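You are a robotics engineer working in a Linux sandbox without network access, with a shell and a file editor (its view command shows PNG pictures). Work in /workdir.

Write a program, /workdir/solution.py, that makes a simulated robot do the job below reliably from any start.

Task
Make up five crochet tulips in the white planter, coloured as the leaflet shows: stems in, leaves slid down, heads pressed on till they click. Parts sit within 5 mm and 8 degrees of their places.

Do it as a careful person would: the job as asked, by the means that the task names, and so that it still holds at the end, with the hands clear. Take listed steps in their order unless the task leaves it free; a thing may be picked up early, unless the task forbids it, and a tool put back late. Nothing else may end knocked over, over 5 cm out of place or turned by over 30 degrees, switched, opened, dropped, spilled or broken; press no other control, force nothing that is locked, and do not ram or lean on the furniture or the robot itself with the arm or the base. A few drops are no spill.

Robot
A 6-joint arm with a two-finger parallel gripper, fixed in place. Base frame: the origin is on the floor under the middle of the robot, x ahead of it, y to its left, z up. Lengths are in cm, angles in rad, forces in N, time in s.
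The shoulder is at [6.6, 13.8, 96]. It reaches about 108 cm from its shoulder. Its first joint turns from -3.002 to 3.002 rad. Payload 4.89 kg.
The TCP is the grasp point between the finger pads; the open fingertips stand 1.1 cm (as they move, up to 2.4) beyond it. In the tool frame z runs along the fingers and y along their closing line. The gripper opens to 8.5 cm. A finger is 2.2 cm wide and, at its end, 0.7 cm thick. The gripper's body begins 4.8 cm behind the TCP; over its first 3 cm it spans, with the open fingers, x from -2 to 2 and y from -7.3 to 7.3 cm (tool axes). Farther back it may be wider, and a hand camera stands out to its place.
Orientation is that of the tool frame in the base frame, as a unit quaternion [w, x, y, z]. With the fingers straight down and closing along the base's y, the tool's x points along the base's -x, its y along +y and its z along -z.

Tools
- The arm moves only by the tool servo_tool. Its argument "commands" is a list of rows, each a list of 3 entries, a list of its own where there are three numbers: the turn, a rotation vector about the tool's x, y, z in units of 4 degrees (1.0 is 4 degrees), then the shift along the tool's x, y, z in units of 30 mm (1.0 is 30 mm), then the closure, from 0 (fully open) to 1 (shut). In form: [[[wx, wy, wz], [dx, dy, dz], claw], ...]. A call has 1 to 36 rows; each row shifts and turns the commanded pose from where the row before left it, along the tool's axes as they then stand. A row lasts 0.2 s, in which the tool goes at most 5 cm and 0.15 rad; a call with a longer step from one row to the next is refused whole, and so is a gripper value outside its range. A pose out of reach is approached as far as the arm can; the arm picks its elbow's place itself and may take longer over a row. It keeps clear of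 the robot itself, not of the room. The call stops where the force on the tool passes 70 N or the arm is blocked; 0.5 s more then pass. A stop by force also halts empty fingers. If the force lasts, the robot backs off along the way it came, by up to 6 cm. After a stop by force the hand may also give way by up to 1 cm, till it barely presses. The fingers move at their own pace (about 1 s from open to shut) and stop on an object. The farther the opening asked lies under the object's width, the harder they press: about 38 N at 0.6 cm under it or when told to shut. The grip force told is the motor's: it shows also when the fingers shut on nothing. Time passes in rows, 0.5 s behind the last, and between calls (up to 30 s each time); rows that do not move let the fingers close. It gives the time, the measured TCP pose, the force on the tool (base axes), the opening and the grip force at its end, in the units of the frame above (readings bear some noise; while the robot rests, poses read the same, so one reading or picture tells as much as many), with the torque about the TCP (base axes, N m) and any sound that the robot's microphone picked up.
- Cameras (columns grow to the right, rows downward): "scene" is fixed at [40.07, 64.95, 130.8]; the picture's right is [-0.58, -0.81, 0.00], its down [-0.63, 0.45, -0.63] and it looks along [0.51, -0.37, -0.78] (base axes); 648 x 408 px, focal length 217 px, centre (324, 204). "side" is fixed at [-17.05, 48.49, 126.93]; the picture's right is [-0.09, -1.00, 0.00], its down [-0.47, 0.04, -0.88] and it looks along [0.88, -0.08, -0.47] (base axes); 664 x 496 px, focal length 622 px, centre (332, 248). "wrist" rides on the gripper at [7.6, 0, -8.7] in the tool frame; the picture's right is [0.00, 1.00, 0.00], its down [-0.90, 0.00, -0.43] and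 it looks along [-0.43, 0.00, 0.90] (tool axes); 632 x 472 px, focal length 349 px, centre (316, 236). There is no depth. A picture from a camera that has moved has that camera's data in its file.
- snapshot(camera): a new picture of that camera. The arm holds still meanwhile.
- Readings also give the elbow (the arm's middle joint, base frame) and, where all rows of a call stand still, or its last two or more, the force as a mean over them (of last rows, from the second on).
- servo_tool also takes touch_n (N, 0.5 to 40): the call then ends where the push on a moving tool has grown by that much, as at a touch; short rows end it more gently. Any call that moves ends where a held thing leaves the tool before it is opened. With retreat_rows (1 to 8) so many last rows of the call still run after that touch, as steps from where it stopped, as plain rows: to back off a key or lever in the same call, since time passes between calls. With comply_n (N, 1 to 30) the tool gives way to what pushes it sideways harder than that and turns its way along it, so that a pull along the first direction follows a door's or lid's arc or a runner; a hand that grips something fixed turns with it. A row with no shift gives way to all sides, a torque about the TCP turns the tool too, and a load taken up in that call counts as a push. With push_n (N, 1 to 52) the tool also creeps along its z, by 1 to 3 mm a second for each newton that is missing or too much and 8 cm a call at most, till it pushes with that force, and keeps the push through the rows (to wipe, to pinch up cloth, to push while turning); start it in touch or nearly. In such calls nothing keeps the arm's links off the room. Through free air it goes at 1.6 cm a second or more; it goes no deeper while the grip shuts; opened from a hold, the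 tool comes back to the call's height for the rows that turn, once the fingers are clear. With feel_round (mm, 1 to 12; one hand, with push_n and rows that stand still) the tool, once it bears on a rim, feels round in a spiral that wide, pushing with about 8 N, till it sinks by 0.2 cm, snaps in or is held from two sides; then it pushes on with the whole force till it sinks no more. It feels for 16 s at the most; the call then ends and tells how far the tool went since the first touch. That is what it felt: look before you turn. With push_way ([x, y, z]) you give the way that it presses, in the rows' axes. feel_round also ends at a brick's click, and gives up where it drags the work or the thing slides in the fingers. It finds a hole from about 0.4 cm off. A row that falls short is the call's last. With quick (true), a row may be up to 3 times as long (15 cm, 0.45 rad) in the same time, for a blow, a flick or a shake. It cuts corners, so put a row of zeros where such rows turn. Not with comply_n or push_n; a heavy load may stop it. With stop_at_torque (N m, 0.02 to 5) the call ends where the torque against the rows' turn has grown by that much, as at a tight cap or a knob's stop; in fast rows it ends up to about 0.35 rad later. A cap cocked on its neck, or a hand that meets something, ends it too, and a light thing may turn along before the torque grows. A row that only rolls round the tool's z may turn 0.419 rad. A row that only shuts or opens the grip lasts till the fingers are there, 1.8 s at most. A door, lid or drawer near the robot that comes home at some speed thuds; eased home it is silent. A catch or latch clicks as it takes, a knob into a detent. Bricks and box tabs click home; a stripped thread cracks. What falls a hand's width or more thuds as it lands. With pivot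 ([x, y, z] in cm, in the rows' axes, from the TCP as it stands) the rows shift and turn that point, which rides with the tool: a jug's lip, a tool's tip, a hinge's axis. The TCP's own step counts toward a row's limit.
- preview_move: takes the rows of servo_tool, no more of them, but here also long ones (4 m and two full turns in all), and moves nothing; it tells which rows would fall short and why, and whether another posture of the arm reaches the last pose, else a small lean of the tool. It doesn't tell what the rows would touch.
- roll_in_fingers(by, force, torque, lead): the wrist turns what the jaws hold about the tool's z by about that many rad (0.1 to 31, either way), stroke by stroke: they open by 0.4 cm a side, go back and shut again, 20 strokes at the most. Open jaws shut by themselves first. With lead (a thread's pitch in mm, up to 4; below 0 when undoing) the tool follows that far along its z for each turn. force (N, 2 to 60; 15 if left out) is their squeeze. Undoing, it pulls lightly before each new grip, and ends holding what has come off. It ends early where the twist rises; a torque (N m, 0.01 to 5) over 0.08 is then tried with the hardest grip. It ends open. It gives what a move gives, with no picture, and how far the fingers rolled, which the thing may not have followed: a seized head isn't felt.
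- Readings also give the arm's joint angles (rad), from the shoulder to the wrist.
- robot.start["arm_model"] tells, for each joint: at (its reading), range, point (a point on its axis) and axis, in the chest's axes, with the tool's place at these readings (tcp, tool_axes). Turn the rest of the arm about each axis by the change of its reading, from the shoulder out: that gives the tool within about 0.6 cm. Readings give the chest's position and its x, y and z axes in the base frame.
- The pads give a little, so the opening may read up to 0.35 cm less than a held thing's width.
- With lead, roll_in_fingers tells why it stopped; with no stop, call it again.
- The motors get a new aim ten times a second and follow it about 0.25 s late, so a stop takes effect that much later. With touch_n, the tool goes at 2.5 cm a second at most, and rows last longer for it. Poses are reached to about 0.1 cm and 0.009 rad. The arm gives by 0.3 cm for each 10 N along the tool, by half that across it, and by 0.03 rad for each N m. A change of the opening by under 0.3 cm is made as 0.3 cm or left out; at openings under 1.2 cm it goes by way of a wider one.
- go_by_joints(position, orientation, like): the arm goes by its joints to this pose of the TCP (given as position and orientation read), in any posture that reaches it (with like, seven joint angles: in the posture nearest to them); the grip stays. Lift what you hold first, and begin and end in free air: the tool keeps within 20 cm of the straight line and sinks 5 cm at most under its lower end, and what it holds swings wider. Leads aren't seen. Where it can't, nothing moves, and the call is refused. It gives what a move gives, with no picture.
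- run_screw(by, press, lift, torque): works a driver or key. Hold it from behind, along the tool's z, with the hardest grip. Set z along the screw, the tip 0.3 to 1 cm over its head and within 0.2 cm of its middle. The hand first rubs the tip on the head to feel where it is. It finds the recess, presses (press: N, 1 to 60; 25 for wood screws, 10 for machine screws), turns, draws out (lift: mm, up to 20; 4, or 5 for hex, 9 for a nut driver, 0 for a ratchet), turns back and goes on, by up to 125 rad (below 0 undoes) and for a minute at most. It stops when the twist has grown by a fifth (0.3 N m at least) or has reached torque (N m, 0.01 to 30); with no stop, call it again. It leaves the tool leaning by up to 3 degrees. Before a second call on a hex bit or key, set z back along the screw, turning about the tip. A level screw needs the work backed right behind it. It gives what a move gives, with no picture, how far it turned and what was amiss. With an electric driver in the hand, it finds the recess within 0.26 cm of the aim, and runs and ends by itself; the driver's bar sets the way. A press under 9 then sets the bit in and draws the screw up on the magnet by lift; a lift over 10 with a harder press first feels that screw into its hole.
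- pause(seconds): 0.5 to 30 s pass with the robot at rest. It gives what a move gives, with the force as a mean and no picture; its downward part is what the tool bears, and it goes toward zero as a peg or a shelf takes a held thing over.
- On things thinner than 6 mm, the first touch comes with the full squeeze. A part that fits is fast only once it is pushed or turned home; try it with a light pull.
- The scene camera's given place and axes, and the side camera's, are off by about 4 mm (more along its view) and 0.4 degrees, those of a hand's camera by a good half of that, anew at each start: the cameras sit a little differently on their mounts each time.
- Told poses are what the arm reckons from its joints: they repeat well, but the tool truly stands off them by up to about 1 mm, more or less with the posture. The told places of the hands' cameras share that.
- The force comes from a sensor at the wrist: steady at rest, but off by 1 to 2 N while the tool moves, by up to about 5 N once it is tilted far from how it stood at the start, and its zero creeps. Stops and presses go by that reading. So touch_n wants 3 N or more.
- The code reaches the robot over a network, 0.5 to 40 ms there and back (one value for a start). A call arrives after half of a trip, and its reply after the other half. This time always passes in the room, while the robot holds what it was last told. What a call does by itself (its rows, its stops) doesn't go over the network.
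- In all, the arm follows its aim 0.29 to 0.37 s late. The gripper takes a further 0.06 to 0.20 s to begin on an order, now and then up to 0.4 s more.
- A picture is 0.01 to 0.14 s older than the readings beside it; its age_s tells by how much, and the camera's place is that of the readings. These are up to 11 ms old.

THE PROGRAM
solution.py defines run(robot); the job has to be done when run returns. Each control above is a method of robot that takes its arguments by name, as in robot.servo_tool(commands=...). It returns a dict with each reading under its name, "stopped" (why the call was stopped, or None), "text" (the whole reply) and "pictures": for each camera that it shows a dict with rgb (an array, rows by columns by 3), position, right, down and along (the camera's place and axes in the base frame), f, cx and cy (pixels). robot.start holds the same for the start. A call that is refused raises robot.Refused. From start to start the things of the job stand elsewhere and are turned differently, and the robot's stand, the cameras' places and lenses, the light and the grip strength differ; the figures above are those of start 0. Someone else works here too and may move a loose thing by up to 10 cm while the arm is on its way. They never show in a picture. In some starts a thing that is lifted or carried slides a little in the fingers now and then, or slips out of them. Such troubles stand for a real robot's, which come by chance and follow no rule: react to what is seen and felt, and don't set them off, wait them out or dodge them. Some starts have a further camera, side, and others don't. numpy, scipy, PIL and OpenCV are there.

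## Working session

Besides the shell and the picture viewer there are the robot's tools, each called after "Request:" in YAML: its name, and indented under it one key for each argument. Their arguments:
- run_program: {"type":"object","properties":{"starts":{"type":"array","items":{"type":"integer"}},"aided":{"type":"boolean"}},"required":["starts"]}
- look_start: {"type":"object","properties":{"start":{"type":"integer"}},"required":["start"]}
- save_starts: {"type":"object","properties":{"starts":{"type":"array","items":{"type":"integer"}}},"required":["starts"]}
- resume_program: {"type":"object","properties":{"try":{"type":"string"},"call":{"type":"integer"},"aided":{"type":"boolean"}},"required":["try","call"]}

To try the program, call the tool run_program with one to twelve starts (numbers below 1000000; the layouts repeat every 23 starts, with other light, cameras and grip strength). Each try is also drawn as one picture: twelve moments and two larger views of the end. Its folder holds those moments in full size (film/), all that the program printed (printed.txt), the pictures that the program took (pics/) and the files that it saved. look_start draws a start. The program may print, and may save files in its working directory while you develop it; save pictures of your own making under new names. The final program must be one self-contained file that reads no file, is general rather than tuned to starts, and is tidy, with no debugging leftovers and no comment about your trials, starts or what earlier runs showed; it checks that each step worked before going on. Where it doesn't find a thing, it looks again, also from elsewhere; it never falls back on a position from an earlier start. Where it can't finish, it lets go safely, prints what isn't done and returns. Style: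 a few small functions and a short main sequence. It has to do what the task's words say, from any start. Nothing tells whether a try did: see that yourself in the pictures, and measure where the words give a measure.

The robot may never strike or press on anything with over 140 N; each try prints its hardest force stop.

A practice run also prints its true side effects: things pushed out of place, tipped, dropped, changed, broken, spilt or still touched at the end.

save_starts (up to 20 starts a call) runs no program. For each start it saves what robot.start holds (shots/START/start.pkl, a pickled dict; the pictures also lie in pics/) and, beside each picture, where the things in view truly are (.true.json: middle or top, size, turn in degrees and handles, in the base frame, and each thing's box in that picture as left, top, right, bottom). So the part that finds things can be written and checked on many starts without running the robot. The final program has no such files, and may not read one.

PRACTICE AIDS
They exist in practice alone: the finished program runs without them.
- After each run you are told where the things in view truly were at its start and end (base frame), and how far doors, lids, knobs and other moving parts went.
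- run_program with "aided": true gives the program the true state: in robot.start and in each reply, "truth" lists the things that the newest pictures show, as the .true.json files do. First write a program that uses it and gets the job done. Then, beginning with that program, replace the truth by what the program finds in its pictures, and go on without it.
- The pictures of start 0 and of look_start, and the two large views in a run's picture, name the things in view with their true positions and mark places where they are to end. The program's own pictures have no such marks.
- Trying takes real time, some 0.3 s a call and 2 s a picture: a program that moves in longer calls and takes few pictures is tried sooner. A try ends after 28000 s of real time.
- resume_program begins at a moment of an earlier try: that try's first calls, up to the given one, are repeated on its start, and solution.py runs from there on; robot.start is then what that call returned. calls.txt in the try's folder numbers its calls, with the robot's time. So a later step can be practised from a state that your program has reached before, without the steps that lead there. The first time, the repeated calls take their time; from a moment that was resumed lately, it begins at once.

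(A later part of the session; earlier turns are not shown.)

```bash
cd /workdir && cat src/i_job.py src/j_main.py src/z_dev.py
```

```text
# ---------------------------------------------------------------- the job

ORDER = ((STEM, range(5)), (LEAF, range(5)), (HEADS[RED], [2]), (HEADS[YELLOW], [1, 3]), (HEADS[PINK], [0, 4]))
STEPS, PARTS = ("stem", "leaf", "head"), [shape for shape, _ in ORDER]
RESTS = {"leaf": [np.eye(4), shift([-4, 0, 0.82]) @ turn(72 * DEG * Y), shift([0, 4, 0.87]) @ turn(86 * DEG * X)],
         "head": [shift([-2.4, 0, 1.8]) @ turn(np.pi / 2 * Y)], "stem": [shift([-7.1, 0, 0.4]) @ turn(np.pi / 2 * Y)]}


def room_about(thing, solids):
    centres, radii = balls_of(thing.solids)
    return min((distance(centres, body) - radii).min() for body in solids)


class Job:
    """Decides from what is on the bench what to do next, and does it."""

    def __init__(self, hand, bench):
        self.hand, self.bench, self.planner = hand, bench, hand.planner
        self.seats = [Seat(bench, shape, hole) for shape, holes in ORDER for hole in holes]
        self.spare_moves, self.setbacks, self.most_done, self.rounds_held = 6, 0, 0, 0
        self.checked, self.dice = [], np.random.default_rng(0)

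    def open_seats(self):
        """The unfinished seats of the leaflet's next step, the farthest first."""
        left = [seat for seat in self.seats if not seat.done]
        step = [seat for seat in left if seat.shape is left[0].shape]
        return sorted(step, key=lambda seat: -np.linalg.norm(seat.mouth.middle[:2]))

    def loose(self, *shapes):
        """The parts of these shapes that are not on a seat."""
        seated = [seat.part for seat in self.seats]
        return [thing for thing in self.bench.things if thing.shape in shapes and thing not in seated]

    def solids_later(self, part, gone=()):
        """What will stand about a loose part when its turn comes."""
        steps = STEPS[:STEPS.index(part.shape.name) + 1]
        gone = [part, *gone] + [other for other in self.loose(*PARTS) if other.shape.name in steps[:-1]]
        row = [seat.goal for seat in self.seats if seat.shape.name in steps]
        return self.bench.solids(gone) + [body for thing in row for body in thing.solids]

    def shut_in(self, part, gone=()):
        """Whether a part will be hard to grip once the planter has filled up, and harder than now."""
        grips, lift = grips_for(part.shape.name), LIFT[part.shape.name]
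        then = self.planner.rate(grips, part, self.solids_later(part, gone), lift + 4)[0].min()
        return then > 1.6 and then >= self.planner.rate(grips, part, self.bench.solids([part]), lift)[0].min() + 0.3

    def free_spots(self, shape, rests, solids):
        """A part in these resting poses on bare table, spot by spot, the roomiest first."""
        ground = self.bench.ground
        cells = ground.cells[::3, ::3].reshape(-1, 3)
        bare = ndimage.binary_dilation(ground.bare, iterations=5)[::3, ::3].ravel()
        cells = cells[bare & (ground.inside(cells) > 3.5)]
        room = np.min([distance(cells + height * Z, body) for body in solids for height in (1.5, 7)], 0)
        reach = np.linalg.norm(cells - self.planner.arm.shoulder, axis=1)
        worth = np.minimum(room, 8) + 0.5 * np.minimum(ground.inside(cells), 9) - 0.3 * np.maximum(reach - 85, 0)
        worth -= 0.04 * np.linalg.norm(cells - self.bench.planter.middle, axis=1)
        worth[room < 3.2] = -np.inf
        for _ in range(8):
            if np.isfinite(worth.max()):
                spot = cells[worth.argmax()]
                worth[np.linalg.norm(cells - spot, axis=1) < 5] = -np.inf
                parts = (Thing(shape, level_pose([*spot, yaw]) @ rest)
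                         for rest in rests for yaw in np.arange(10) * np.pi / 5)
                yield [part for part in parts if room_about(part, solids) > 1.0]

    def stopover(self, part, grips, costs, onward, later, drop=0.0, rests=None):
        """The best way to put a part down, or let it drop a little, so that an onward grip can take it."""
        best, now, lift = (np.inf, None, None), self.bench.solids([part]), LIFT[part.shape.name]
        usable = np.argsort(costs)[:min(np.isfinite(costs).sum(), 14)]
        for spot in self.free_spots(part.shape, rests or RESTS[part.shape.name], now + later) if len(usable) else ():
            for rest in spot:
                released = Thing(rest.shape, shift(drop * Z) @ rest.pose)
                down, poses = self.planner.rate(grips[usable].settled, released, now, 2.0)
                down += costs[usable]
                if down.min() < best[0]:
                    again = (self.planner.rate(onward, rest, later, lift)[0] + onward.cost).min() if onward else 0
                    if down.min() + again < best[0]:
                        best = (down.min() + again, usable[down.argmin()], poses[down.argmin()])
            if best[0] < costs.min() + 2.6:
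                break
        return best

    def picks(self, part, grips, brush=0.0, lift=None):
        """The cost and the tool's pose for each grip on a part, if the hand may brush other things by so much.

        A part that lies under another costs more. After setbacks some whim varies the choice.
        """
        solids, lift = self.bench.solids([part]), lift or LIFT[part.shape.name]
        costs, poses = self.planner.rate(grips, part, [(T, half, radius - brush) for T, half, radius in solids], lift)
        under = room_about(Thing(part.shape, shift((lift + 1.5) * Z) @ part.pose), solids) < 0
        return costs + grips.cost + 3 * under + 0.5 * self.setbacks * self.dice.random(len(costs)), poses

    def onward_grips(self, seat):
        """The grips that suit a seat, with what they cost there."""
        grips = grips_for(seat.shape.name)
        costs = seat.rate(self.planner, grips, self.bench.solids())[0] + grips.cost
        return Grips(row._replace(cost=cost) for row, cost in zip(grips.rows, costs) if np.isfinite(cost))

    def take(self, part, grip, T):
        """Grips a part and lifts it till it is free."""
        grasp(self.hand, self.bench, part, grip, T)
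        self.rounds_held = 0
        lifts = shift(np.outer(LIFT[part.shape.name] + np.arange(0, 9, 2), Z)) @ self.hand.pose
        free = self.planner.clearance(lifts, self.hand.balls, self.bench.solids()) > 0.2
        self.hand.slide(lifts[free.argmax()], 0.8)

    def grip_sets(self, part):
        """Ever more makeshift grips on a part, each set with how far the part is to drop when it is put down."""
        yield grips_for(part.shape.name), 0.0
        yield grips_for(part.shape.name, True), 0.0
        yield self.planner.pinches(part, self.bench.solids([part])), 0.4

    def shift_part(self, parts, onward, later=None, tries=3):
        """Moves one of the parts to where it can be gripped better. Tells whether there is such a move."""
        choices = [(part, self.grip_sets(part)) for part in parts]
        for part, sets in choices * tries:
            grips, drop = next(sets)
            if grips.rows:
                costs, poses = self.picks(part, grips)
                cost, k, T = self.stopover(part, grips, costs, onward, later or self.bench.solids([part]), drop)
                if np.isfinite(cost):
                    note("SHIFT", part.shape.name, part.middle, "to", place(T), round(cost, 2), k, "pinch" if drop else "plain" if grips is grips_for(part.shape.name) else "rough", 0, drop)  # dev
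                    self.take(part, grips.rows[k], poses[k])
                    set_down(self.hand, self.bench, T)
                    return True
        return False

    def rescue(self, parts, seat):
        """Moves one of the parts that no grip takes to the seat, or else a loose part that is in their way."""
        solids = [body for part in parts for body in part.solids]
        others = [other for other in self.loose(*PARTS) if other not in parts]
        near = sorted((other for other in others if room_about(other, solids) < 7),
                      key=lambda other: room_about(other, solids))
        onward = self.onward_grips(seat)
        return bool(onward.rows) and (self.shift_part(parts, onward) or self.shift_part(near, None))

    def make_room(self):
        """Brings forward a part that the stems would shut in. Tells whether there was one."""
        for part in self.loose(*PARTS[1:]):
            if part not in self.checked and self.spare_moves:
                self.checked.append(part)
                if self.shut_in(part):
                    self.spare_moves -= 1
                    if self.shift_part([part], grips_for(part.shape.name), self.solids_later(part), 2):
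                        return True
        return False

    def clear_row(self):
        """Takes away a part that has fallen into the planter. Tells whether there was one."""
        soil = [solid(self.bench.planter.pose @ shift((SOIL_TOP + 2) * Z), [12.5, 2.0, 2])]
        return self.shift_part([part for part in self.loose(*PARTS) if room_about(part, soil) < 0], None)

    def mend(self, seat):
        """Grips a part that is on its seat but not home, and takes it there."""
        part, grips = seat.part, Grips(row for row in grips_for(seat.shape.name).rows if row.settled is None)
        costs, poses = self.picks(part, grips, 0.1 * self.setbacks, 0.1)
        homes = seat.goal.pose @ spins_of(seat.shape)
        motion = homes[np.linalg.norm(rotvec(inverse(homes) @ part.pose), axis=1).argmin()] @ inverse(part.pose)
        costs += np.minimum(self.planner.costs(motion @ poses, grips.gap, self.bench.solids([part]), 0.1), 10)
        if not np.isfinite(costs.min()):
            raise Trouble(f"the {seat.shape.name} cannot be reached on its seat")
        k = costs.argmin()
        note("MEND", seat.shape.name, seat.hole, k, costs[k], "t", self.hand.reading["clock"])  # dev
        grasp(self.hand, self.bench, part, grips.rows[k], poses[k])
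        seat.mended += 1
        held = self.hand.pose @ self.hand.load.pose
        push_home(self.hand, seat, homes[np.linalg.norm(rotvec(inverse(homes) @ held), axis=1).argmin()])
        let_go(self.hand, self.bench, seat.goal)

    def carry_on(self, seats):
        """Seats what the hand already holds; if that cannot be done or keeps failing, puts it down."""
        load, solids = self.hand.load, self.bench.solids()
        grip = Grips([self.hand.grip._replace(pose=inverse(load.pose), settled=None)])
        self.rounds_held += 1
        for seat in seats if self.rounds_held % 2 else ():
            cost, T = seat.rate(self.planner, grip, solids)
            if seat.shape is load.shape and not seat.part and np.isfinite(cost[0]):
                return insert(self.hand, self.bench, seat, T[0])
        centres, radii = self.hand.balls
        hanging = shift((centres[:, 2] + radii).max() * Z) @ turn(np.pi * Y) @ load.pose
        for drop, rests in ((0.0, None), (1.0, None), (0.25, [hanging])):
            cost, _, T = self.stopover(load, grip, np.zeros(1), None, solids, drop, rests)
            if np.isfinite(cost):
                return set_down(self.hand, self.bench, T)
        raise Trouble("there is no place to put the part down")

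    def seat_one(self, parts, seats):
        """Takes the handiest part to the first seat that a grip suits. Tells whether there is one."""
        grips = grips_for(seats[0].shape.name)
        picks = [self.picks(part, grips) for part in parts]
        costs = np.array([cost for cost, _ in picks])
        for seat in seats:
            seating, ends = seat.rate(self.planner, grips, self.bench.solids())
            total = costs + seating
            if np.isfinite(total.min()):
                i, k = np.unravel_index(total.argmin(), total.shape)
                note("PLACE", seat.shape.name, seat.hole, "grip", k, np.round([costs[i, k], seating[k], grips.cost[k]], 2), "t", self.hand.reading["clock"])  # dev
                self.take(parts[i], grips.rows[k], picks[i][1][k])
                insert(self.hand, self.bench, seat, ends[k])
                return True
        return False

    def step(self):
        """Seats one more part, or does what has to come before that. Parts that would get shut in go first."""
        seats = self.open_seats()
        shape = seats[0].shape
        if self.hand.load:
            return self.carry_on(seats)
        for seat in seats:
            if seat.part:
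                return self.mend(seat)
        if self.clear_row() or len(seats) == 5 and shape is STEM and self.make_room():
            return None
        parts = self.loose(shape)
        if not parts:
            raise Trouble(f"a {shape.name} is missing")
        urgent = [part for part in parts if self.shut_in(part, parts)]
        for chosen, places in ((urgent, seats[:1]), (parts, seats)):
            if chosen and (self.seat_one(chosen, places) or self.rescue(chosen, seats[0])):
                return None
        raise Trouble(f"no grip gets a {shape.name} to its place")

    def advance(self):
        """Takes steps while a seat is open; each further part that is home wipes out the setbacks."""
        for _ in range(30):
            done = sum(seat.done for seat in self.seats)
            if done > self.most_done:
                self.most_done, self.setbacks = done, 0
            if self.open_seats():
                self.step()


# ---------------------------------------------------------------- the main sequence

PATIENCE = 8
FAULTS = (Trouble, ValueError, IndexError, cv2.error)


def set_up(hand, start):
    """Finds the planter, learns the hand camera from it, and finds all the rest."""
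    hand.swing_forward()
    bench = Bench(Thing(PLANTER, find_planter(hand, start)))
    hand.planner.level = bench.level
    views = survey(hand, bench)
    bench.planter.pose = calibrate(views, bench.planter.pose)
    hand.planner.level = bench.level
    balance_colours(views, bench.planter.pose)
    bench.study(views)
    dump(bench, views)  # dev
    return bench


def take_stock(hand, bench):
    """Looks the table over, and again from other sides while something is missing."""
    views = []
    for aside in (0, 5, -5):
        fresh = survey(hand, bench, aside)
        views += fresh
        if hand.load:
            refit_load(hand, fresh[::3])
        for chosen in (fresh, views)[:1 + bool(aside)]:
            bench.study(chosen, hand.load)
            dump(bench, chosen)  # dev
            if not bench.missing(hand.load):
                return


def back_off(hand, bench):
    """Takes the hand out of a tight place or an awkward posture, the freest way."""
    start, solids, planner = hand.pose, bench.solids(), hand.planner
    if planner.clearance(start[None], hand.balls, solids)[0] < 1.5:
        inward = unit((planner.arm.shoulder - place(start)) * [1, 1, 0])
        ways = (6 * Z,) if hand.load else (-6 * axis(start), 6 * Z)
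        ends = [shift(way + pull * inward) @ start for way in ways for pull in (0, 2, 5, -4)]
        lines = [blend(start, end, np.linspace(0.2, 1, 5)) for end in ends]
        rooms = [planner.clearance(line, hand.balls, solids, 0.6) @ [1, 1, 1, 1, 3] for line in lines]
        hand.slide(ends[np.argmax(rooms)], 0.8, touch_n=10)


def work(job):
    """Does the job. After any trouble, and at the end, it looks the whole table over."""
    sure = not job.bench.missing()
    while job.setbacks < PATIENCE:
        try:
            if not sure:
                back_off(job.hand, job.bench)
                take_stock(job.hand, job.bench)
                if not job.open_seats():
                    return
            job.advance()
        except FAULTS as trouble:
            print("Looking again:", trouble)
        sure, job.setbacks = False, job.setbacks + 1


def give_up(job):
    """Puts down what the hand still holds, and takes the hand up and away."""
    hand, bench = job.hand, job.bench
    for _ in range(3):
        with contextlib.suppress(*FAULTS):
            back_off(hand, bench)
            if hand.load:
                take_stock(hand, bench)
                job.carry_on([])
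    with contextlib.suppress(*FAULTS):
        hand.look_at(bench.planter.middle, carry(bench.planter.pose, np.array([SURVEY[0][0]]))[0], bench.solids())


def run(robot):
    hand = Hand(robot)
    try:
        job = Job(hand, set_up(hand, robot.start))
    except FAULTS as trouble:
        print("Nothing is done:", trouble)
        return
    work(job)
    undone = [seat for seat in job.seats if not seat.done]
    if undone:
        give_up(job)
        print("Not done:", ", ".join(f"the {seat.shape.name} of tulip {seat.hole + 1}" for seat in undone))
    note("END", hand.reading["clock"])  # dev
import collections, pickle as _pk, time as _tm
_LOG=[]; _DUMPS=[]
np.set_printoptions(precision=2,suppress=True,linewidth=200)
import builtins as _b
def note(*a):
    with open('notes.txt','a') as f: _b.print(*a,file=f)
def print(*a): _b.print(*a,flush=True); note('PRINT',*a)
def keep(picture,hand):
    _LOG.append(({k:v for k,v in picture.items() if k!='rgb'},{k:v for k,v in hand.reading.items() if k not in('pictures','text')},hand.load and (hand.load.shape.name,hand.load.shape.colour,hand.load.pose)))
    _pk.dump(dict(log=_LOG,mount=hand.lens.mount,cast=hand.lens.cast,dumps=_DUMPS),open('log.pkl','wb'))
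def dump(bench,views):
    _DUMPS.append((len(_LOG),len(views),[(t.shape.name,t.shape.colour,t.pose.copy()) for t in bench.things]))
    note("STUDY pic",len(_LOG),len(bench.things),"things; weakest",np.sort([t.share for t in bench.things if t.shape not in STANDING])[:3])
```

```bash
cd /workdir && cat src/f_plan.py
```

```text
# ---------------------------------------------------------------- grips and ways

STANDOFF = 9.0


class Grip(typing.NamedTuple):
    """A way to hold a part."""
    pose: np.ndarray  # of the tool on the part
    gap: float  # the opening to come with
    width: float  # the opening once it is held
    cost: float
    settled: np.ndarray = None  # the tool's pose on the part once the fingers have shut, if they turn it
    wider: float = 0.35  # how much wider the hold may turn out
    sink: float = 0.0  # how far the fingertips feel on down for the table


class Grips:
    """Many grips, to be rated at once."""

    def __init__(self, rows):
        self.rows = list(rows)
        self.pose = np.array([row.pose for row in self.rows])
        self.gap = np.array([row.gap for row in self.rows])
        self.cost = np.array([row.cost for row in self.rows])

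    def __getitem__(self, chosen):
        return Grips(self.rows[k] for k in chosen)

    @property
    def settled(self):
        return Grips(row if row.settled is None else row._replace(pose=row.settled) for row in self.rows)


@functools.cache
def hand_balls(gap):
    return balls_of(hand_solids(gap))


def from_above(height, lean, short):
    """A grip across a round part; the hand leans off its axis and stops short of it."""
    return shift(height * Z) @ turn((np.pi + lean * DEG) * Y) @ shift(-short * Z)


def on_blade(along, lean, side, short, bend=0):
    """A grip on the faces of a leaf's blade; bend tilts the hand out of the blade's plane."""
    way = [0, np.sin(lean * DEG), -np.cos(lean * DEG)]
    return BLADE @ frame(along * Z, way, side * X) @ turn(side * bend * DEG * X) @ shift(-short * Z)


def by_the_tips(height, lean):
    """A grip so shallow that it takes a stem which lies on the table."""
    short = 2.12 + (0.11 + 0.8 * abs(np.cos(lean * DEG))) / abs(np.sin(lean * DEG))
    return Grip(from_above(height, lean, short), 1.8, 0.79, 1.0 + 0.1 * max(8 - height, 0), sink=0.35)


def stem_grips():
    for sign, height in itertools.product((-1, 1), (11.3, 12.4)):
        for lean in range(15 * (sign < 0), 91, 15):
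            yield Grip(from_above(height, sign * lean, 0.7), 1.8, 0.79, 0.004 * lean + 0.1 * (height - 11.3))
    for sign, height, lean in itertools.product((-1, 1), (8.5, 10.0, 11.3, 12.4), (60, 72, 80, 90)):
        yield by_the_tips(height, sign * lean)


def leaf_grips():
    for sign, side in itertools.product((-1, 1), (-1, 1)):
        for lean, along in itertools.product((0, 20, 30, 40, 55, 70, 85)[sign < 0:], (4.5, 5.5)):
            yield Grip(on_blade(along, sign * lean, side, 0.9), 1.5, 0.15, 0.004 * lean)
        for lean, short in ((45, 2.0), (55, 1.9), (70, 1.7), (90, 1.5), (110, 1.7)):
            yield Grip(on_blade(4.3, sign * lean, side, short), 1.5, 0.15, 0.4 + 0.004 * lean)
        for lean in (0, 20, 40)[sign < 0:]:
            yield Grip(on_blade(5.3, sign * lean, side, 1.1, 18), 2.2, 0.15, 1.0, on_blade(5.3, sign * lean, side, 1.1))


def head_grips():
    for lean, short in itertools.product(range(-120, 121, 15), (1.0, 1.5)):
        cost = 0.004 * abs(abs(lean) - 65) + 0.4 * (lean >= 0) + 0.1 * (short - 1.0)
        yield Grip(from_above(2.55, lean, short), 4.4, 3.56, cost)


def rough_grips(name):
    """Grips that serve only to move a part: low on a stem, on a sleeve, over a calyx, or aslant."""
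    if name == "stem":
        for sign, height, lean in itertools.product((-1, 1), range(1, 14), (55, 70, 90, 110, 125)):
            yield by_the_tips(height, sign * lean)
    if name == "leaf":
        for height, lean, short in itertools.product((1.2, 1.7), (70, 85, 100, 115), (1.85, 2.1)):
            for flip in (np.eye(4), HALF_TURN):
                yield Grip(from_above(height, lean, short) @ flip, 2.4, 1.74, short - 1.0, sink=0.2)
        for sign, side, lean, bend in itertools.product((-1, 1), (-1, 1), (30, 50, 70, 90, 110), (-26, 26)):
            settled = on_blade(4.8, sign * lean, side, 1.4)
            yield Grip(on_blade(4.8, sign * lean, side, 1.4, bend), 2.6, 0.15, 1.2, settled)
    if name == "head":
        for lean, short in itertools.product(range(132, 229, 12), (1.0, 1.5)):
            yield Grip(from_above(2.3, lean, short), 4.4, 3.56, 0.6)
        for slant, lean, aside in itertools.product(range(0, 360, 30), (0, -22, 22), (0, -0.6, 0.6)):
            T = shift(2.45 * Z) @ turn(slant * DEG * X) @ from_above(0, 90 + lean, 1.5) @ shift(aside * X)
            span = carry(inverse(T), np.concatenate([cloud for _, cloud in HEADS[RED].pieces]))[:, 1]
            width = round(np.ptp(span), 1)
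            yield Grip(T @ shift((span.max() + span.min()) / 2 * Y), width + 0.7, width, 0.9 + 0.5 * abs(aside))


@functools.cache
def grips_for(name, rough=False):
    """The grips with which the open hand itself keeps clear of the part."""
    shape, rows = {"stem": (STEM, stem_grips), "leaf": (LEAF, leaf_grips), "head": (HEADS[RED], head_grips)}[name]

    def clear(grip):
        centres, radii = hand_balls(grip.gap)
        points = carry(grip.pose @ shift(-np.outer(np.linspace(0, STANDOFF, 10), Z)), centres)
        return min((distance(points, body) - radii).min() for body in shape.solids) > 0.1

    return Grips(filter(clear, itertools.chain(rows(), rough_grips(name) if rough else ())))


BLADE_POINTS = [side @ shift(along * Z) for side in (BLADE, HALF_TURN @ BLADE) for along in (3.3, 4.7, 5.7)]
PINCH_POINTS = {"stem": shift(np.outer(np.arange(1, 13.5, 2), Z)), "head": [shift(2.4 * Z)],
                "leaf": [shift(1.3 * Z), *BLADE_POINTS]}
THINNEST = {"stem": 0.6, "leaf": 0.15, "head": 2.8}


def slants():
    """Turns of a hand that points down, from upright to steeply slanted, with its camera on either side."""
    yaw, tilt, roll, flip = grid(range(0, 360, 15), (0, 15, 30, 42, 53, 64), (0, -18, 18), (0, 180)).reshape(-1, 4).T
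    return turn(np.outer(yaw * DEG, Z)) @ turn(np.outer(roll * DEG, X)) @ turn(
        np.outer(np.pi - tilt * DEG, Y)) @ turn(np.outer(flip * DEG, Z))


def pinch_grip(part, spot, T, gap):
    """The grip of a pinch at a spot on a part; the fingers turn a blade flat and a round piece square to them."""
    y, name = axis(T, 1), part.shape.name
    on_a_blade = name == "leaf" and between(axis(spot), axis(part.pose)) > 0.1
    across = y - axis(spot) * (y @ axis(spot)) * (name != "head")
    closing = axis(spot, 0) * np.sign(y @ axis(spot, 0)) if on_a_blade else across
    angle = between(y, closing)
    settled = shift(place(spot)) @ turn(angle * unit(np.cross(y, closing))) @ shift(-place(spot)) @ T
    cost, local = 0.5 + 3 * angle ** 2 + 0.1 * gap + abs(y[2]), inverse(part.pose)
    return Grip(local @ T, gap, THINNEST[name], cost, local @ settled, gap - THINNEST[name] - 0.2, 0.3)


def holds(name):
    """A net over all the poses in which a part can sit between the pads, in the tool's frame."""
    leans, heights = range(0, 360, 12), {"stem": np.arange(1, 15), "leaf": [1.4], "head": [2.5]}[name]
    grips = [from_above(height, lean, 1.4) for height in heights for lean in leans]
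    if name == "leaf":
        grips += [on_blade(along, lean, side, 1.4) for along in (3, 4.5, 6, 7) for lean in leans for side in (-1, 1)]
    return inverse(np.array(grips))


def spins_of(shape):
    """The turns about its own axis that leave a part looking the same."""
    return turn(np.outer(np.arange(0, 360, 180 if shape is LEAF else 12) * DEG, Z))


class Planner:
    """Rates grips and finds ways among the things on the bench."""

    def __init__(self, arm):
        self.arm, self.level, self.balked = arm, -np.inf, []

    def clearance(self, poses, balls, solids, enough=2.0):
        """The least distance of the arm, the hand and its load from the solids; -1 if out of reach."""
        q = self.arm.joints(poses)
        reached, result = self.arm.slack(q) > 0, np.full(len(poses), -1.0)
        if not reached.any():
            return result
        links, thickness = self.arm.balls(q[reached])
        centres = np.concatenate([carry(poses[reached], balls[0]), links], 1)
        radii = np.tile(np.append(balls[1], thickness), len(centres))
        points = centres.reshape(-1, 3)
        least, columns = np.minimum(points[:, 2] - self.level - radii, enough), points.T.copy()
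        for body in solids:
            T, half, radius = body
            span = np.abs(T[:3, :3]) @ half + radius + enough
            near = np.flatnonzero(np.abs(columns[0] - T[0, 3]) < span[0] + radii)
            for k in (1, 2):
                near = near[np.abs(columns[k, near] - T[k, 3]) < span[k] + radii[near]]
            if len(near):
                least[near] = np.minimum(least[near], distance(points[near], body) - radii[near])
        result[reached] = least.reshape(len(centres), -1).min(1)
        return result

    def costs(self, poses, gaps, solids, rise):
        """What each pose of the tool costs; more where a grip has failed before.

        The hand has to be free to come along its fingers, and to go up by rise.
        """
        room, slack = np.full(len(poses), 1.2), np.full(len(poses), 0.4)
        steps = [(0, 0), (0, rise), (STANDOFF, 0), (2, 0), (4, 0), (6.5, 0)]
        steps += [(0, up) for up in np.arange(1.5, rise - 0.5, 2)]
        for (back, up), gap in itertools.product(steps, np.unique(gaps)):
            alive = np.flatnonzero((room > 0.08) & (gaps == gap))
            moved = shift(up * Z) @ poses[alive] @ shift(-back * Z)
            room[alive] = np.minimum(room[alive], self.clearance(moved, hand_balls(gap), solids, 1.2))
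            slack[alive] = np.minimum(slack[alive], self.arm.slack(self.arm.joints(moved)))
        with np.errstate(divide="ignore"):
            cost = 0.2 / room + 0.04 / slack + 0.3 * (1 + axis(poses)[:, 2]) + 0.3 * axis(poses, 1)[:, 2] ** 2
        cost += sum(1.5 * np.exp(-(unlike(poses, T) / 4) ** 2) for T in self.balked)
        return np.where((room > 0.08) & (slack > 0.02), cost, np.inf)

    def rate(self, grips, thing, solids, rise):
        """For each grip on a thing, the cost of its best spin and that pose of the tool."""
        poses = thing.pose @ spins_of(thing.shape) @ grips.pose[:, None]
        gaps = np.repeat(grips.gap, poses.shape[1])
        costs = self.costs(poses.reshape(-1, 4, 4), gaps, solids, rise).reshape(poses.shape[:2])
        return costs.min(1), poses[np.arange(len(poses)), costs.argmin(1)]

    def pinches(self, part, solids):
        """Makeshift grips by the fingertips, at any angle, for a part that lies awkwardly."""
        rows, pads = [], shift([[0, 0, -1.3], [0, 0, -1.9], [0.8, 0, -2.12], [-0.8, 0, -2.12]])
        gaps = (4.4, 5.4) if part.shape.name == "head" else (1.8, 2.8, 4.0)
        for spot in part.pose @ PINCH_POINTS[part.shape.name]:
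            poses = (shift(place(spot) + 0.11 * Z) @ slants()[:, None] @ pads).reshape(-1, 4, 4)
            for gap in gaps:
                poses = poses[self.clearance(poses, hand_balls(gap), solids, 0.2) > 0.08]
                wide = np.isfinite(self.costs(poses, np.full(len(poses), gap), part.solids, 0))
                rows += [pinch_grip(part, spot, T, gap) for T in poses[wide]]
                poses = poses[~wide]
        return Grips(sorted(rows, key=lambda row: row.cost)[::1 + len(rows) // 200])

    def sweep(self, A, B, fractions):
        """Poses from A to B: the grasp point goes straight while the joints turn evenly."""
        s = np.asarray(fractions)[:, None]
        start, end = self.arm.joints(A), self.arm.joints(B)
        poses = self.arm.pose(start + s * (end - start))
        poses[:, :3, 3] = place(A) + s * (place(B) - place(A))
        return poses

    def extent(self, A, B):
        """About how far the parts of the hand move on such a sweep."""
        poses = self.sweep(A, B, np.linspace(0, 1, 7))
        return apart(A, B) + 15 * np.linalg.norm(rotvec(inverse(poses[:-1]) @ poses[1:]), axis=1).sum()

    def way(self, A, B, balls, solids, margin):
        """The corners of a clear way from A to B, or None. Near its ends it may be as tight as they are."""
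        ends = np.array([A, B])
        tight = self.clearance(ends, balls, solids, margin)

        def clear(start, end):
            poses = self.sweep(start, end, np.linspace(0, 1, int(self.extent(start, end) / 1.2) + 3))[1:]
            needed = np.minimum(margin, (tight - 0.25 + 0.08 * unlike(poses[:, None], ends)).min(1))
            room = self.clearance(poses, balls, solids, margin)
            return np.all((room >= needed) & (room > -1))

        def exits(T):
            """Ways out from T: straight ones, and one that goes on to a high pose with the fingers down."""
            home, q = unit((self.arm.shoulder - place(T)) * [1, 1, 0]), self.arm.joints(T)
            poses = [shift(up * Z + pull * home) @ T for up in (4, 8, 13, 19, 26) for pull in (0, 5, 11)]
            poses += [shift(up * Z) @ T @ shift(-back * Z) for up in (2, 7) for back in (7, 14) if margin < 1]
            poses = [pose for pose in poses if self.arm.slack(self.arm.joints(pose)) > 0.03]
            ways = [[T]] + [[T, pose] for pose in poses if clear(T, pose)]
            if margin < 1:
                ways += [[*ways[1], pose] for pose in poses[6:] if len(ways) > 1 and clear(ways[1][-1], pose)]
            hub = self.arm.pose(np.array([max(q[0], -1.55), 0.45, 1.2, 1.65, np.pi / 2, np.clip(q[5], -2.5, 2.5)]))
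            return ways, next(([*way, hub] for way in ways[::-1] if clear(way[-1], hub)), None)

        if tight[1] == -1 or np.isnan(self.arm.joints(A)).any():
            return None
        if clear(A, B):
            return [B]
        (outs, far_out), (ins, far_in) = exits(A), exits(B)
        pairs = sorted(itertools.product(outs, ins), key=lambda pair: apart(A, pair[0][-1]) + apart(pair[1][-1], B))
        for out, back in pairs[1:120] + [(far_out, far_in)] * bool(far_out and far_in):
            if clear(out[-1], back[-1]):
                return out[1:] + back[::-1]
        return None
```

```bash
cd /workdir && cat src/g_hand.py src/e_find.py
```

```text
# ---------------------------------------------------------------- moving and looking

class Hand:
    """The robot's arm, gripper and hand camera."""

    def __init__(self, robot):
        self.robot, self.reading = robot, robot.start
        self.planner, self.lens = Planner(Arm(robot.start)), Lens()
        self.gap, self.load, self.grip, self.heard = FULL_GAP, None, None, ""
        self.commanded = self.pose

    @property
    def pose(self):
        orientation = Rotation.from_quat(np.roll(self.reading["orientation"], -1))
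        return shift(self.reading["position"]) @ turn(orientation.as_rotvec())

    @property
    def balls(self):
        """The hand and its load as balls; a load is a Thing in the tool's frame."""
        parts = [hand_balls(round(max(self.gap, self.reading["finger_gap"]), 1))]
        parts += [balls_of(self.load.solids)] if self.load else []
        return [np.concatenate(column) for column in zip(*parts)]

    def servo(self, poses, **options):
        """Goes through these poses, one a row. Tells whether it got there without touching anything."""
        for k in range(0, len(poses), 36):
            batch = poses[k:k + 36]
            steps = inverse(np.concatenate([[self.commanded], batch[:-1]])) @ batch
            rows = [[(w / (4 * DEG)).tolist(), (d / 3).tolist(), float(1 - self.gap / FULL_GAP)]
                    for w, d in zip(rotvec(steps), place(steps))]
            try:
                self.reading = self.robot.servo_tool(commands=rows, **options)
            except self.robot.Refused as refusal:
                raise Trouble(f"a move was refused ({refusal})") from refusal
            self.heard += str(self.reading.get("heard") or "")
            stopped, short = self.reading["stopped"], "out of reach" in self.reading["text"]
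            if short or stopped and "as much as was asked" not in stopped: note("STOPPED", self.reading["text"].replace("\n", " | "))  # dev
            drift = 1 if stopped or short else 0.25 * (apart(batch[-1], self.pose) < 0.2)
            self.commanded = blend(batch[-1], self.pose, [drift])[0]
            if self.load and self.reading["finger_gap"] < max(SHUT, self.grip.width / 2 - 0.1):
                self.load = None
                raise Trouble("the part has slipped out of the fingers")
            if "blocked" in (stopped or "") or short and apart(batch[-1], self.pose) > 0.3:
                self.planner.arm.barred += list(np.nan_to_num(self.planner.arm.joints(batch[-1:]), nan=9))
                raise Trouble("the arm was held up")
            if stopped:
                return False
        return True

    def slide(self, T, step=1.5, **options):
        """Goes straight to a nearby pose."""
        start = self.pose
        count = int(max(apart(start, T) / step, np.linalg.norm(rotvec(inverse(start) @ T)) / 0.06)) + 1
        return self.servo(blend(start, T, np.arange(1, count + 1) / count), **options)

    def slide_load(self, P, step=1.5, **options):
        """Takes the load straight to a nearby pose."""
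        start = self.pose @ self.load.pose
        count = int(max(apart(start, P) / step, np.linalg.norm(rotvec(inverse(start) @ P)) / 0.05)) + 1
        return self.servo(blend(start, P, np.arange(1, count + 1) / count) @ inverse(self.load.pose), **options)

    def set_gap(self, gap):
        self.gap = gap
        self.servo(np.array([self.pose]))

    def swing_forward(self):
        """Swings the raised arm about its first joint, if need be, till it is well away from its mast."""
        arm = self.planner.arm
        q = arm.joints(self.pose)
        swing = np.clip(q[0], -1.45, 2.4) - q[0]
        if abs(swing) > 0.02:
            angles = np.linspace(0, swing, int(abs(swing) / 0.03) + 2)[1:]
            self.servo(arm.pose(q + np.outer(angles, [1, 0, 0, 0, 0, 1])))

    def route(self, T, solids):
        """The corners of a way to a pose, with as wide a margin as can be had, or None."""
        ways = (self.planner.way(self.pose, T, self.balls, solids, margin) for margin in (3.0, 1.5, 0.6, 0.0))
        return next(filter(None, ways), None)

    def travel(self, T, solids):
        """Goes to a pose by a way that keeps clear of the solids."""
        corners_ahead = self.route(T, solids)
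        if not corners_ahead:
            raise Trouble("there is no clear way")
        for corner in corners_ahead:
            start = self.pose
            length = apart(start, corner)
            count = int(max(length / 2.6, (self.planner.extent(start, corner) - length) / 1.2)) + 2
            eased = (1 - np.cos(np.pi * np.arange(1, count + 1) / count)) / 2
            if not self.servo(self.planner.sweep(start, corner, eased)):
                raise Trouble("the hand met something on its way")

    def look(self):
        picture = self.robot.snapshot(camera="wrist")["pictures"]["wrist"]
        keep(picture, self)  # dev
        return View(picture, self.lens, self.reading["finger_gap"])

    def look_at(self, target, eye, solids, roll=None):
        """A picture of a point from about that eye, with the wrist's roll near the one asked."""
        arm = self.planner.arm
        now = arm.joints(self.pose)
        for pull in range(0, 33, 4):
            nearer = eye - pull * unit(eye * [1, 1, 0]) + 0.2 * pull * Z * bool(self.load)
            poses = frame(nearer, target - nearer, circle(1, 24)) @ inverse(CAMERA)
            q = arm.joints(poses)
            cost = np.abs(q - now).sum(-1) if roll is None else np.abs(q[:, 5] - roll)
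            cost[(arm.slack(q) < 0.08) | (self.planner.clearance(poses, self.balls, solids, 3.0) < 3.0)] = np.inf
            if np.isfinite(cost.min()) and self.route(poses[cost.argmin()], solids):
                self.travel(poses[cost.argmin()], solids)
                return self.look()
        return None


def find_planter(hand, start):
    """The planter's pose: the fixed camera tells where the green parts are, the hand camera looks there."""
    spots = []
    for name in ("scene", "side"):
        if name in start["pictures"]:
            view = View(start["pictures"][name], Lens())
            green = view.on_level(np.argwhere(view.labels == GREEN)[:, ::-1] * 1.0, hand.planner.arm.shoulder[2] - 17)
            green = green[np.abs(np.hypot(green[:, 0], green[:, 1]) - 75) < 40]
            spots += [green.mean(0)] if len(green) > 20 else []
    spots += [80 * heading(angle) + (hand.planner.arm.shoulder[2] - 17) * Z for angle in (0, -0.5, -1.0, 0.5, 1.0)]
    for spot in spots:
        out = unit(spot * [1, 1, 0])
        for ahead, aside in ((4, 0), (4, 11), (12, 0), (4, -11), (-6, 0)):
            target = spot + ahead * out + aside * np.cross(Z, out)
            view = hand.look_at(target, target + 38 * Z - 22 * out, [])
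            pose = view and planter_from_rings(view)
            if pose is not None:
                return pose
    raise Trouble("the planter is not to be found")


SURVEY = (((0, -14, 30), (0, 0, 5), 0), ((-10, -2, 32), (0, 0, 5), -1.5), ((-20, -28, 36), (-16, -8, 0), 0),
          ((-42, -24, 36), (-32, -6, 0), 0), ((-40, -2, 38), (-30, -6, 0), 1.0), ((-18, 0, 38), (-16, -4, 0), 2.6),
          ((4, 2, 36), (2, 0, 0), 2.6), ((24, -2, 38), (18, -8, 0), 1.6), ((26, -24, 36), (20, -8, 0), 0.6),
          ((12, -32, 36), (14, -24, 0), 0.2), ((8, -28, 36), (10, -6, 0), -0.2))


def survey(hand, bench, aside=0.0):
    """Pictures of the whole table from all round; the eyes and targets are in the planter's frame."""
    if not hand.load:
        hand.gap = FULL_GAP
    views = []
    for k, (eye, target, roll) in enumerate(SURVEY):
        offset = aside * heading(2.4 * k)
        target, eye = carry(bench.planter.pose, np.array([target + offset, eye + offset / 2]))
        views.append(hand.look_at(target, eye, bench.solids(), roll - 0.1 * aside))
    if sum(map(bool, views)) < 5:
        raise Trouble("the table cannot be looked over from here")
    return list(filter(None, views))


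# ---------------------------------------------------------------- finding the things

CELL = 0.4
SPACE_LOW, SPACE_HIGH = np.array([-56, -40, 0.2]), np.array([40, 24, 21])
YARN = (GREEN, PINK, RED, YELLOW)


class Evidence:
    """How well the pictures agree that each cell over the table has a colour which nothing known accounts for."""

    def __init__(self, views, planter, known, ground):
        self.origin = planter.pose
        local = grid(*(np.arange(low, high, CELL) for low, high in zip(SPACE_LOW, SPACE_HIGH)))
        self.cells = carry(self.origin, local.reshape(-1, 3)).reshape(local.shape)
        parts = [thing for thing in known if thing.shape not in STANDING]
        labels = np.array([view.without(parts).label_of(self.cells) for view in views])
        self.share = {}
        for colour in YARN + (WOOD, SOIL):
            some = (labels == colour).sum(0) >= 2
            ayes, noes = np.zeros((2, some.sum()))
            for view, seen in zip(views, labels[:, some]):
                weight = np.select([np.isin(seen, (HIDDEN, OTHER)), np.isin(seen, YARN)], [0, 0.2], 1)
                in_sight = ~blocks_sight(place(view.camera), self.cells[some] + 0.5 * Z, planter.solids[0])
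                ayes += (seen == colour) * (in_sight | (colour == SOIL))
                noes += weight * (seen != colour) * in_sight
            self.share[colour] = np.zeros(some.shape, np.float32)
            self.share[colour][some] = ayes / (ayes + 1.5 * noes + 1)
        self.keep_within(ground)
        for thing in known:
            self.explain(thing)

    def explain(self, thing):
        """Clears the cells that a thing takes up, so that it is not found twice."""
        for colour, _ in thing.shape.probes:
            cells = np.nonzero(self.share[colour])
            near = np.min([distance(self.cells[cells], body) for body in thing.solids], 0) < 0.6
            self.share[colour][tuple(index[near] for index in cells)] = 0

    def keep_within(self, ground):
        """Clears the cells beside the table and on the leaflet."""
        for colour, share in self.share.items():
            cells = np.nonzero(share)
            points, overhang = self.cells[cells], 8.0 if colour == GREEN else 3.0
            share[cells] *= (ground.inside(points) > -overhang) & (distance(points, ground.walls[0]) > 0.3)

    def guesses(self, shape, count=5):
        """The poses that put the most of a shape into cells of its colours."""
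        turns, rim = turns_of(shape), 20
        thick = ndimage.uniform_filter(self.share[shape.colour], 3)
        if shape in STANDING:
            thick *= np.abs(self.cells[..., 2] - place(self.origin)[2] - shape.middle[2]) < 0.55 * CELL
        budget = int(2e7 / len(turns) / sum(len(points) for _, points in shape.probes))
        cells = np.argwhere(thick > 0.1)
        cells = cells[np.argsort(-thick[tuple(cells.T)])[:budget]]
        middles, scores = self.cells[tuple(cells.T)], 0
        for label, points in shape.probes:
            share = np.pad(ndimage.maximum_filter(self.share[label], 2) + self.share[label], rim) / 2
            strides = np.array(share.strides) // share.itemsize
            offsets = np.rint(carry(turns, points) / CELL).astype(int) @ strides
            scores = scores + share.take(((cells + rim) @ strides)[:, None, None] + offsets, mode="clip").sum(-1)
        scores /= sum(len(points) for _, points in shape.probes)
        while count and scores.max(initial=0) > 0.3:
            i, j = np.unravel_index(scores.argmax(), scores.shape)
            pose = shift(middles[i] - place(self.origin)) @ self.origin @ turns[j] @ shift(-shape.middle)
            pose[2, 3] = place(self.origin)[2] if shape in STANDING else pose[2, 3]
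            yield Thing(shape, pose)
            if shape.name == "head":
                yield Thing(shape, shift(middles[i] - shape.middle))
            alike = between(axis(turns), axis(turns[j])) < 0.6
            scores[np.ix_(np.linalg.norm(middles - middles[i], axis=1) < 2.0, alike)] = 0
            count -= 1


def directions(count):
    """Directions spread evenly over the sphere."""
    height = 1 - 2 * np.arange(count) / (count - 1)
    return heading(np.arange(count) * 2.39996) * np.sqrt(1 - height ** 2)[:, None] + height[:, None] * Z


def turns_of(shape):
    """A net over the ways in which a thing of this shape can be turned."""
    spins = turn(np.outer(np.arange(-np.pi / 2, np.pi / 2, (3 if shape in STANDING else 12) * DEG), Z))
    if shape in STANDING:
        return spins
    ways = directions(500 if shape is STEM else 200)
    tilts = frame(np.zeros(3), ways[(ways[:, 2] > -0.3) | (shape.name == "head")], [0.6, 0.8, 0.01])
    return (tilts[:, None] @ spins).reshape(-1, 4, 4) if shape is LEAF else tilts


class Ground:
    """A map of the table top: where it is bare, where it ends, and where the leaflet stands."""

    def __init__(self, views, planter):
        self.local = grid(np.arange(-70, 50, CELL), np.arange(-50, 50, CELL), [0])[:, :, 0]
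        self.origin, self.cells = planter.pose, carry(planter.pose, self.local)
        labels = np.array([view.label_of(self.cells) for view in views])
        blue, seen = (labels == TABLE).sum(0), (labels != HIDDEN).sum(0)
        patches, _ = ndimage.label(ndimage.binary_opening(blue >= np.maximum(1, 0.15 * seen), iterations=2))
        sizes = np.bincount(patches.ravel())
        self.bare = (patches > 0) & (sizes[patches] > 0.05 * sizes[1:].max(initial=0))
        if not self.bare.any():
            raise Trouble("the table is not in sight")
        self.rim = cv2.convexHull(self.cells[self.bare][:, :2].astype(np.float32))[:, 0]
        self.walls = self.leaflet()
        self.strange = ~self.bare & (seen >= 1)

    def inside(self, points):
        """How far points are within the table's rim."""
        inward = unit(np.roll(self.rim, -1, 0) - self.rim)[:, ::-1] * [-1, 1]
        return (points[..., :2] @ inward.T - np.sum(self.rim * inward, 1)).min(-1)

    def leaflet(self):
        """Solids for the leaning leaflet and the wall, from the line where the table ends behind the planter."""
        beyond = ndimage.maximum_filter1d(np.roll(self.bare, -1, 1), 24, 1, origin=-12)
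        edge = self.local[self.bare & ~beyond & (self.local[..., 1] > 2)]
        angles = np.arange(-45, 45, 0.5) * DEG
        offsets = heading(angles + np.pi / 2) @ edge[np.abs(edge[:, 0]) < 18].T
        votes = np.array([np.histogram(row, np.arange(4, 34, CELL))[0] for row in offsets])
        i, j = np.unravel_index(ndimage.uniform_filter1d(votes * 1.0, 3, 1).argmax(), votes.shape)
        line = turn(angles[i] * Z) @ shift((4 + (j + 0.5) * CELL) * Y)
        along = carry(inverse(line), edge)
        along = along[(np.abs(along[:, 1]) < 0.7) & (np.abs(along[:, 0]) < 40), 0]
        foot = self.origin @ line @ shift(np.mean(np.percentile(along, [2, 98])) * X if len(along) else 0 * X)
        return [solid(foot @ turn(-27 * DEG * X) @ shift([0, 6, 15]), [22, 6, 15]),
                solid(foot @ shift([0, 29, 40]), [90, 10, 40])]

    def clutter(self, things):
        """Tall boxes over whatever else stands on the table."""
        strange = self.strange & (self.inside(self.cells) > 1.0)
        points = self.cells[strange]
        far = distance(points + 6 * Z, self.walls[0]) > 6
        for body in (body for thing in things for body in thing.solids):
            far &= distance(points, body) > 2.5
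        strange[strange] = far
        patches, count = ndimage.label(ndimage.binary_opening(strange, np.ones((3, 3))))
        boxes = [cv2.minAreaRect(self.cells[patches == k + 1][:, :2].astype(np.float32)) for k in range(count)]
        return [solid(level_pose([*centre, place(self.origin)[2] + 5, angle * DEG]), [size[0] / 2, size[1] / 2, 5], 1.0)
                for centre, size, angle in boxes]


def at_rest(thing):
    """Takes out the small tilt that the fit leaves in a thing which stands upright or a head which lies."""
    up = axis(thing.pose)
    for rest in [Z] + [unit(up * [1, 1, 0])] * bool(thing.shape.name == "head" and abs(up[2]) < 0.5):
        if between(up, rest) < 3.5 * DEG:
            thing.pose = shift(thing.middle) @ turn(np.cross(up, rest)) @ shift(-thing.middle) @ thing.pose
    return thing


def share_missing(thing, view, screens):
    """The share of a thing's body at which a picture shows only what lies behind it."""
    points = carry(thing.pose, thing.shape.probes[0][1] + thing.shape.middle)
    labels = view.label_of(points)
    for body in screens:
        labels[blocks_sight(place(view.camera), points, body)] = HIDDEN
    behind = (TABLE,) if thing.shape in STANDING else (TABLE, WOOD, SOIL) + (PALE,) * (thing.shape is not STEM)
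    return np.isin(labels, behind).sum() / (np.sum(labels != HIDDEN) + 2)


END_FOR_END = shift(13.0 * Z) @ turn(np.pi * X)
WANTED = ((PLANTER, 1), (BLOCK, 1), (RACK, 2),
          (HEADS[RED], 1), (HEADS[YELLOW], 2), (HEADS[PINK], 2), (LEAF, 5), (STEM, 5))


class Bench:
    """Everything that is known to be on the table."""

    def __init__(self, planter):
        self.planter, self.things, self.fixed = planter, [planter], []

    @property
    def level(self):
        return place(self.planter.pose)[2]

    @property
    def parts(self):
        return [thing for thing in self.things if thing.shape not in STANDING]

    def of(self, shape):
        return [thing for thing in self.things if thing.shape is shape]

    def screens(self, shape=None):
        """The boxes that may hide a part."""
        return [thing.solids[0] for thing in self.things if thing.shape in STANDING and shape not in STANDING]

    def solids(self, without=()):
        return self.fixed + [body for thing in self.things if thing not in without for body in thing.solids]

    def locate(self, guess, views):
        """The guess fitted to the pictures; boxes stand on the table, and stems in the block on their holes' floors."""
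        screens = self.screens(guess.shape)
        if guess.shape in STANDING:
            return fit(guess, views, screens, (2, 2, 0.001, 0.001, 0.001, 0.3))
        thing = fit(guess, views, screens)
        foot = np.append(thing.middle[:2], self.level + BLOCK_FLOOR)
        in_block = any(distance(foot, block.solids[0]) < 0 for block in self.of(BLOCK))
        if thing.shape is STEM and axis(thing.pose)[2] > 0.98 and in_block:
            return fit(Thing(STEM, shift(foot)), views, screens, (0.5, 0.5, 0.001, 0.01, 0.01, 0.01))
        if thing.shape is STEM:
            reverse = fit(Thing(STEM, thing.pose @ END_FOR_END), views, screens)
            return max(thing, reverse, key=lambda way: np.prod(support(way, views, screens)))
        return thing

    def confirm(self, guesses, views):
        """Adds the guess that fits the pictures best, if it fits well enough and is not known yet."""
        best, enough = None, 0
        for thing in (self.locate(guess, views) for guess in guesses):
            slack, least = (2.5, 0.4) if thing.shape in STANDING else (1.5, 0.55)
            share, count = support(thing, views, self.screens(thing.shape), slack)
            new = all(np.linalg.norm(thing.middle - other.middle) > 1.5 for other in self.of(thing.shape))
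            if new and count > 30 and share > max(enough, least):
                best, enough = thing, share
            if enough > 0.78:
                break
        if best:
            best.share = enough  # dev
            self.things.append(at_rest(best))
        return best

    def missing(self, load=None):
        """The shapes of which not all are found, on the table or in the hand."""
        return [shape for shape, count in WANTED if len(self.of(shape)) + bool(load and load.shape is shape) < count]

    def planted(self):
        """The parts that stand in the planter's row."""
        local = [(thing, inverse(self.planter.pose) @ thing.pose) for thing in self.parts]
        return [thing for thing, T in local if abs(T[0, 3]) < 12 and abs(T[1, 3]) < 1.2 and T[2, 2] > 0.9]

    def follow_row(self, row, motion, views):
        """Keeps the planted parts, which hide each other and go with the planter, unless the pictures deny them."""
        for thing in row:
            thing.pose = motion @ thing.pose
        for thing in row:
            screens = self.screens() + [body for other in row if other is not thing for body in other.solids]
            spins = {"stem": (), "leaf": (0, 30, -30, 60, -60, 90), "head": (0,)}[thing.shape.name]
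            guesses = [Thing(thing.shape, thing.pose @ turn(spin * DEG * Z)) for spin in spins]
            fits = [fit(guess, views, screens, (0.3, 0.3, 0.3, 0.03, 0.03, 0.3), 6) for guess in guesses]
            seen = max(fits, key=lambda fitted: support(fitted, views, screens)[0], default=thing)
            thing.share = support(seen, views, screens)[0]  # dev
            note("  row", thing.shape.name, place(inverse(self.planter.pose) @ seen.pose), rotvec(seen.pose @ inverse(thing.pose)) / DEG, round(thing.share, 2), round(np.mean([share_missing(seen, view, screens) for view in views]), 2))  # dev
            if np.mean([share_missing(seen, view, screens) for view in views]) < 0.15:
                thing.pose = at_rest(seen).pose
                self.things.append(thing)

    def seek(self, shapes, known, views, load):
        """Finds the things of these shapes: where they were last, then elsewhere, then among the known parts."""
        for shape, thing in itertools.product(shapes, known):
            if thing.shape is shape and shape in self.missing(load):
                self.confirm([thing], views)
        lacking = [shape for shape in shapes if shape in self.missing(load)]
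        evidence = lacking and Evidence(views, self.planter, self.things, self.ground)
        for shape in lacking:
            while shape in self.missing(load):
                guesses = list(evidence.guesses(shape))
                found = self.confirm(guesses, views) or self.confirm(guesses, [v.without(self.parts) for v in views])
                if not found:
                    break
                evidence.explain(found)

    def study(self, views, load=None):
        """Finds everything anew."""
        row, before = self.planted(), self.planter.pose
        known, self.things = [thing for thing in self.things if thing not in row], []
        self.ground = Ground(views, self.planter)
        self.seek([PLANTER], known, views, load)
        self.things = self.things or [self.planter]
        self.planter = self.things[0]
        self.follow_row(row, self.planter.pose @ inverse(before), views)
        self.seek([shape for shape, _ in WANTED[1:]], known, views, load)
        self.fixed = self.ground.walls + self.ground.clutter(self.things)

    def glance(self, view):
        """Raises Trouble if a picture shows that something is no longer where it was."""
        for thing in self.things:
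            near = np.linalg.norm(thing.middle - place(view.camera)) < 45
            allowed = 0.25 if thing.shape in STANDING else 0.55
            if near and share_missing(thing, view, self.screens(thing.shape)) > allowed:
                raise Trouble(f"a {thing.shape.name} is not where it was")
```

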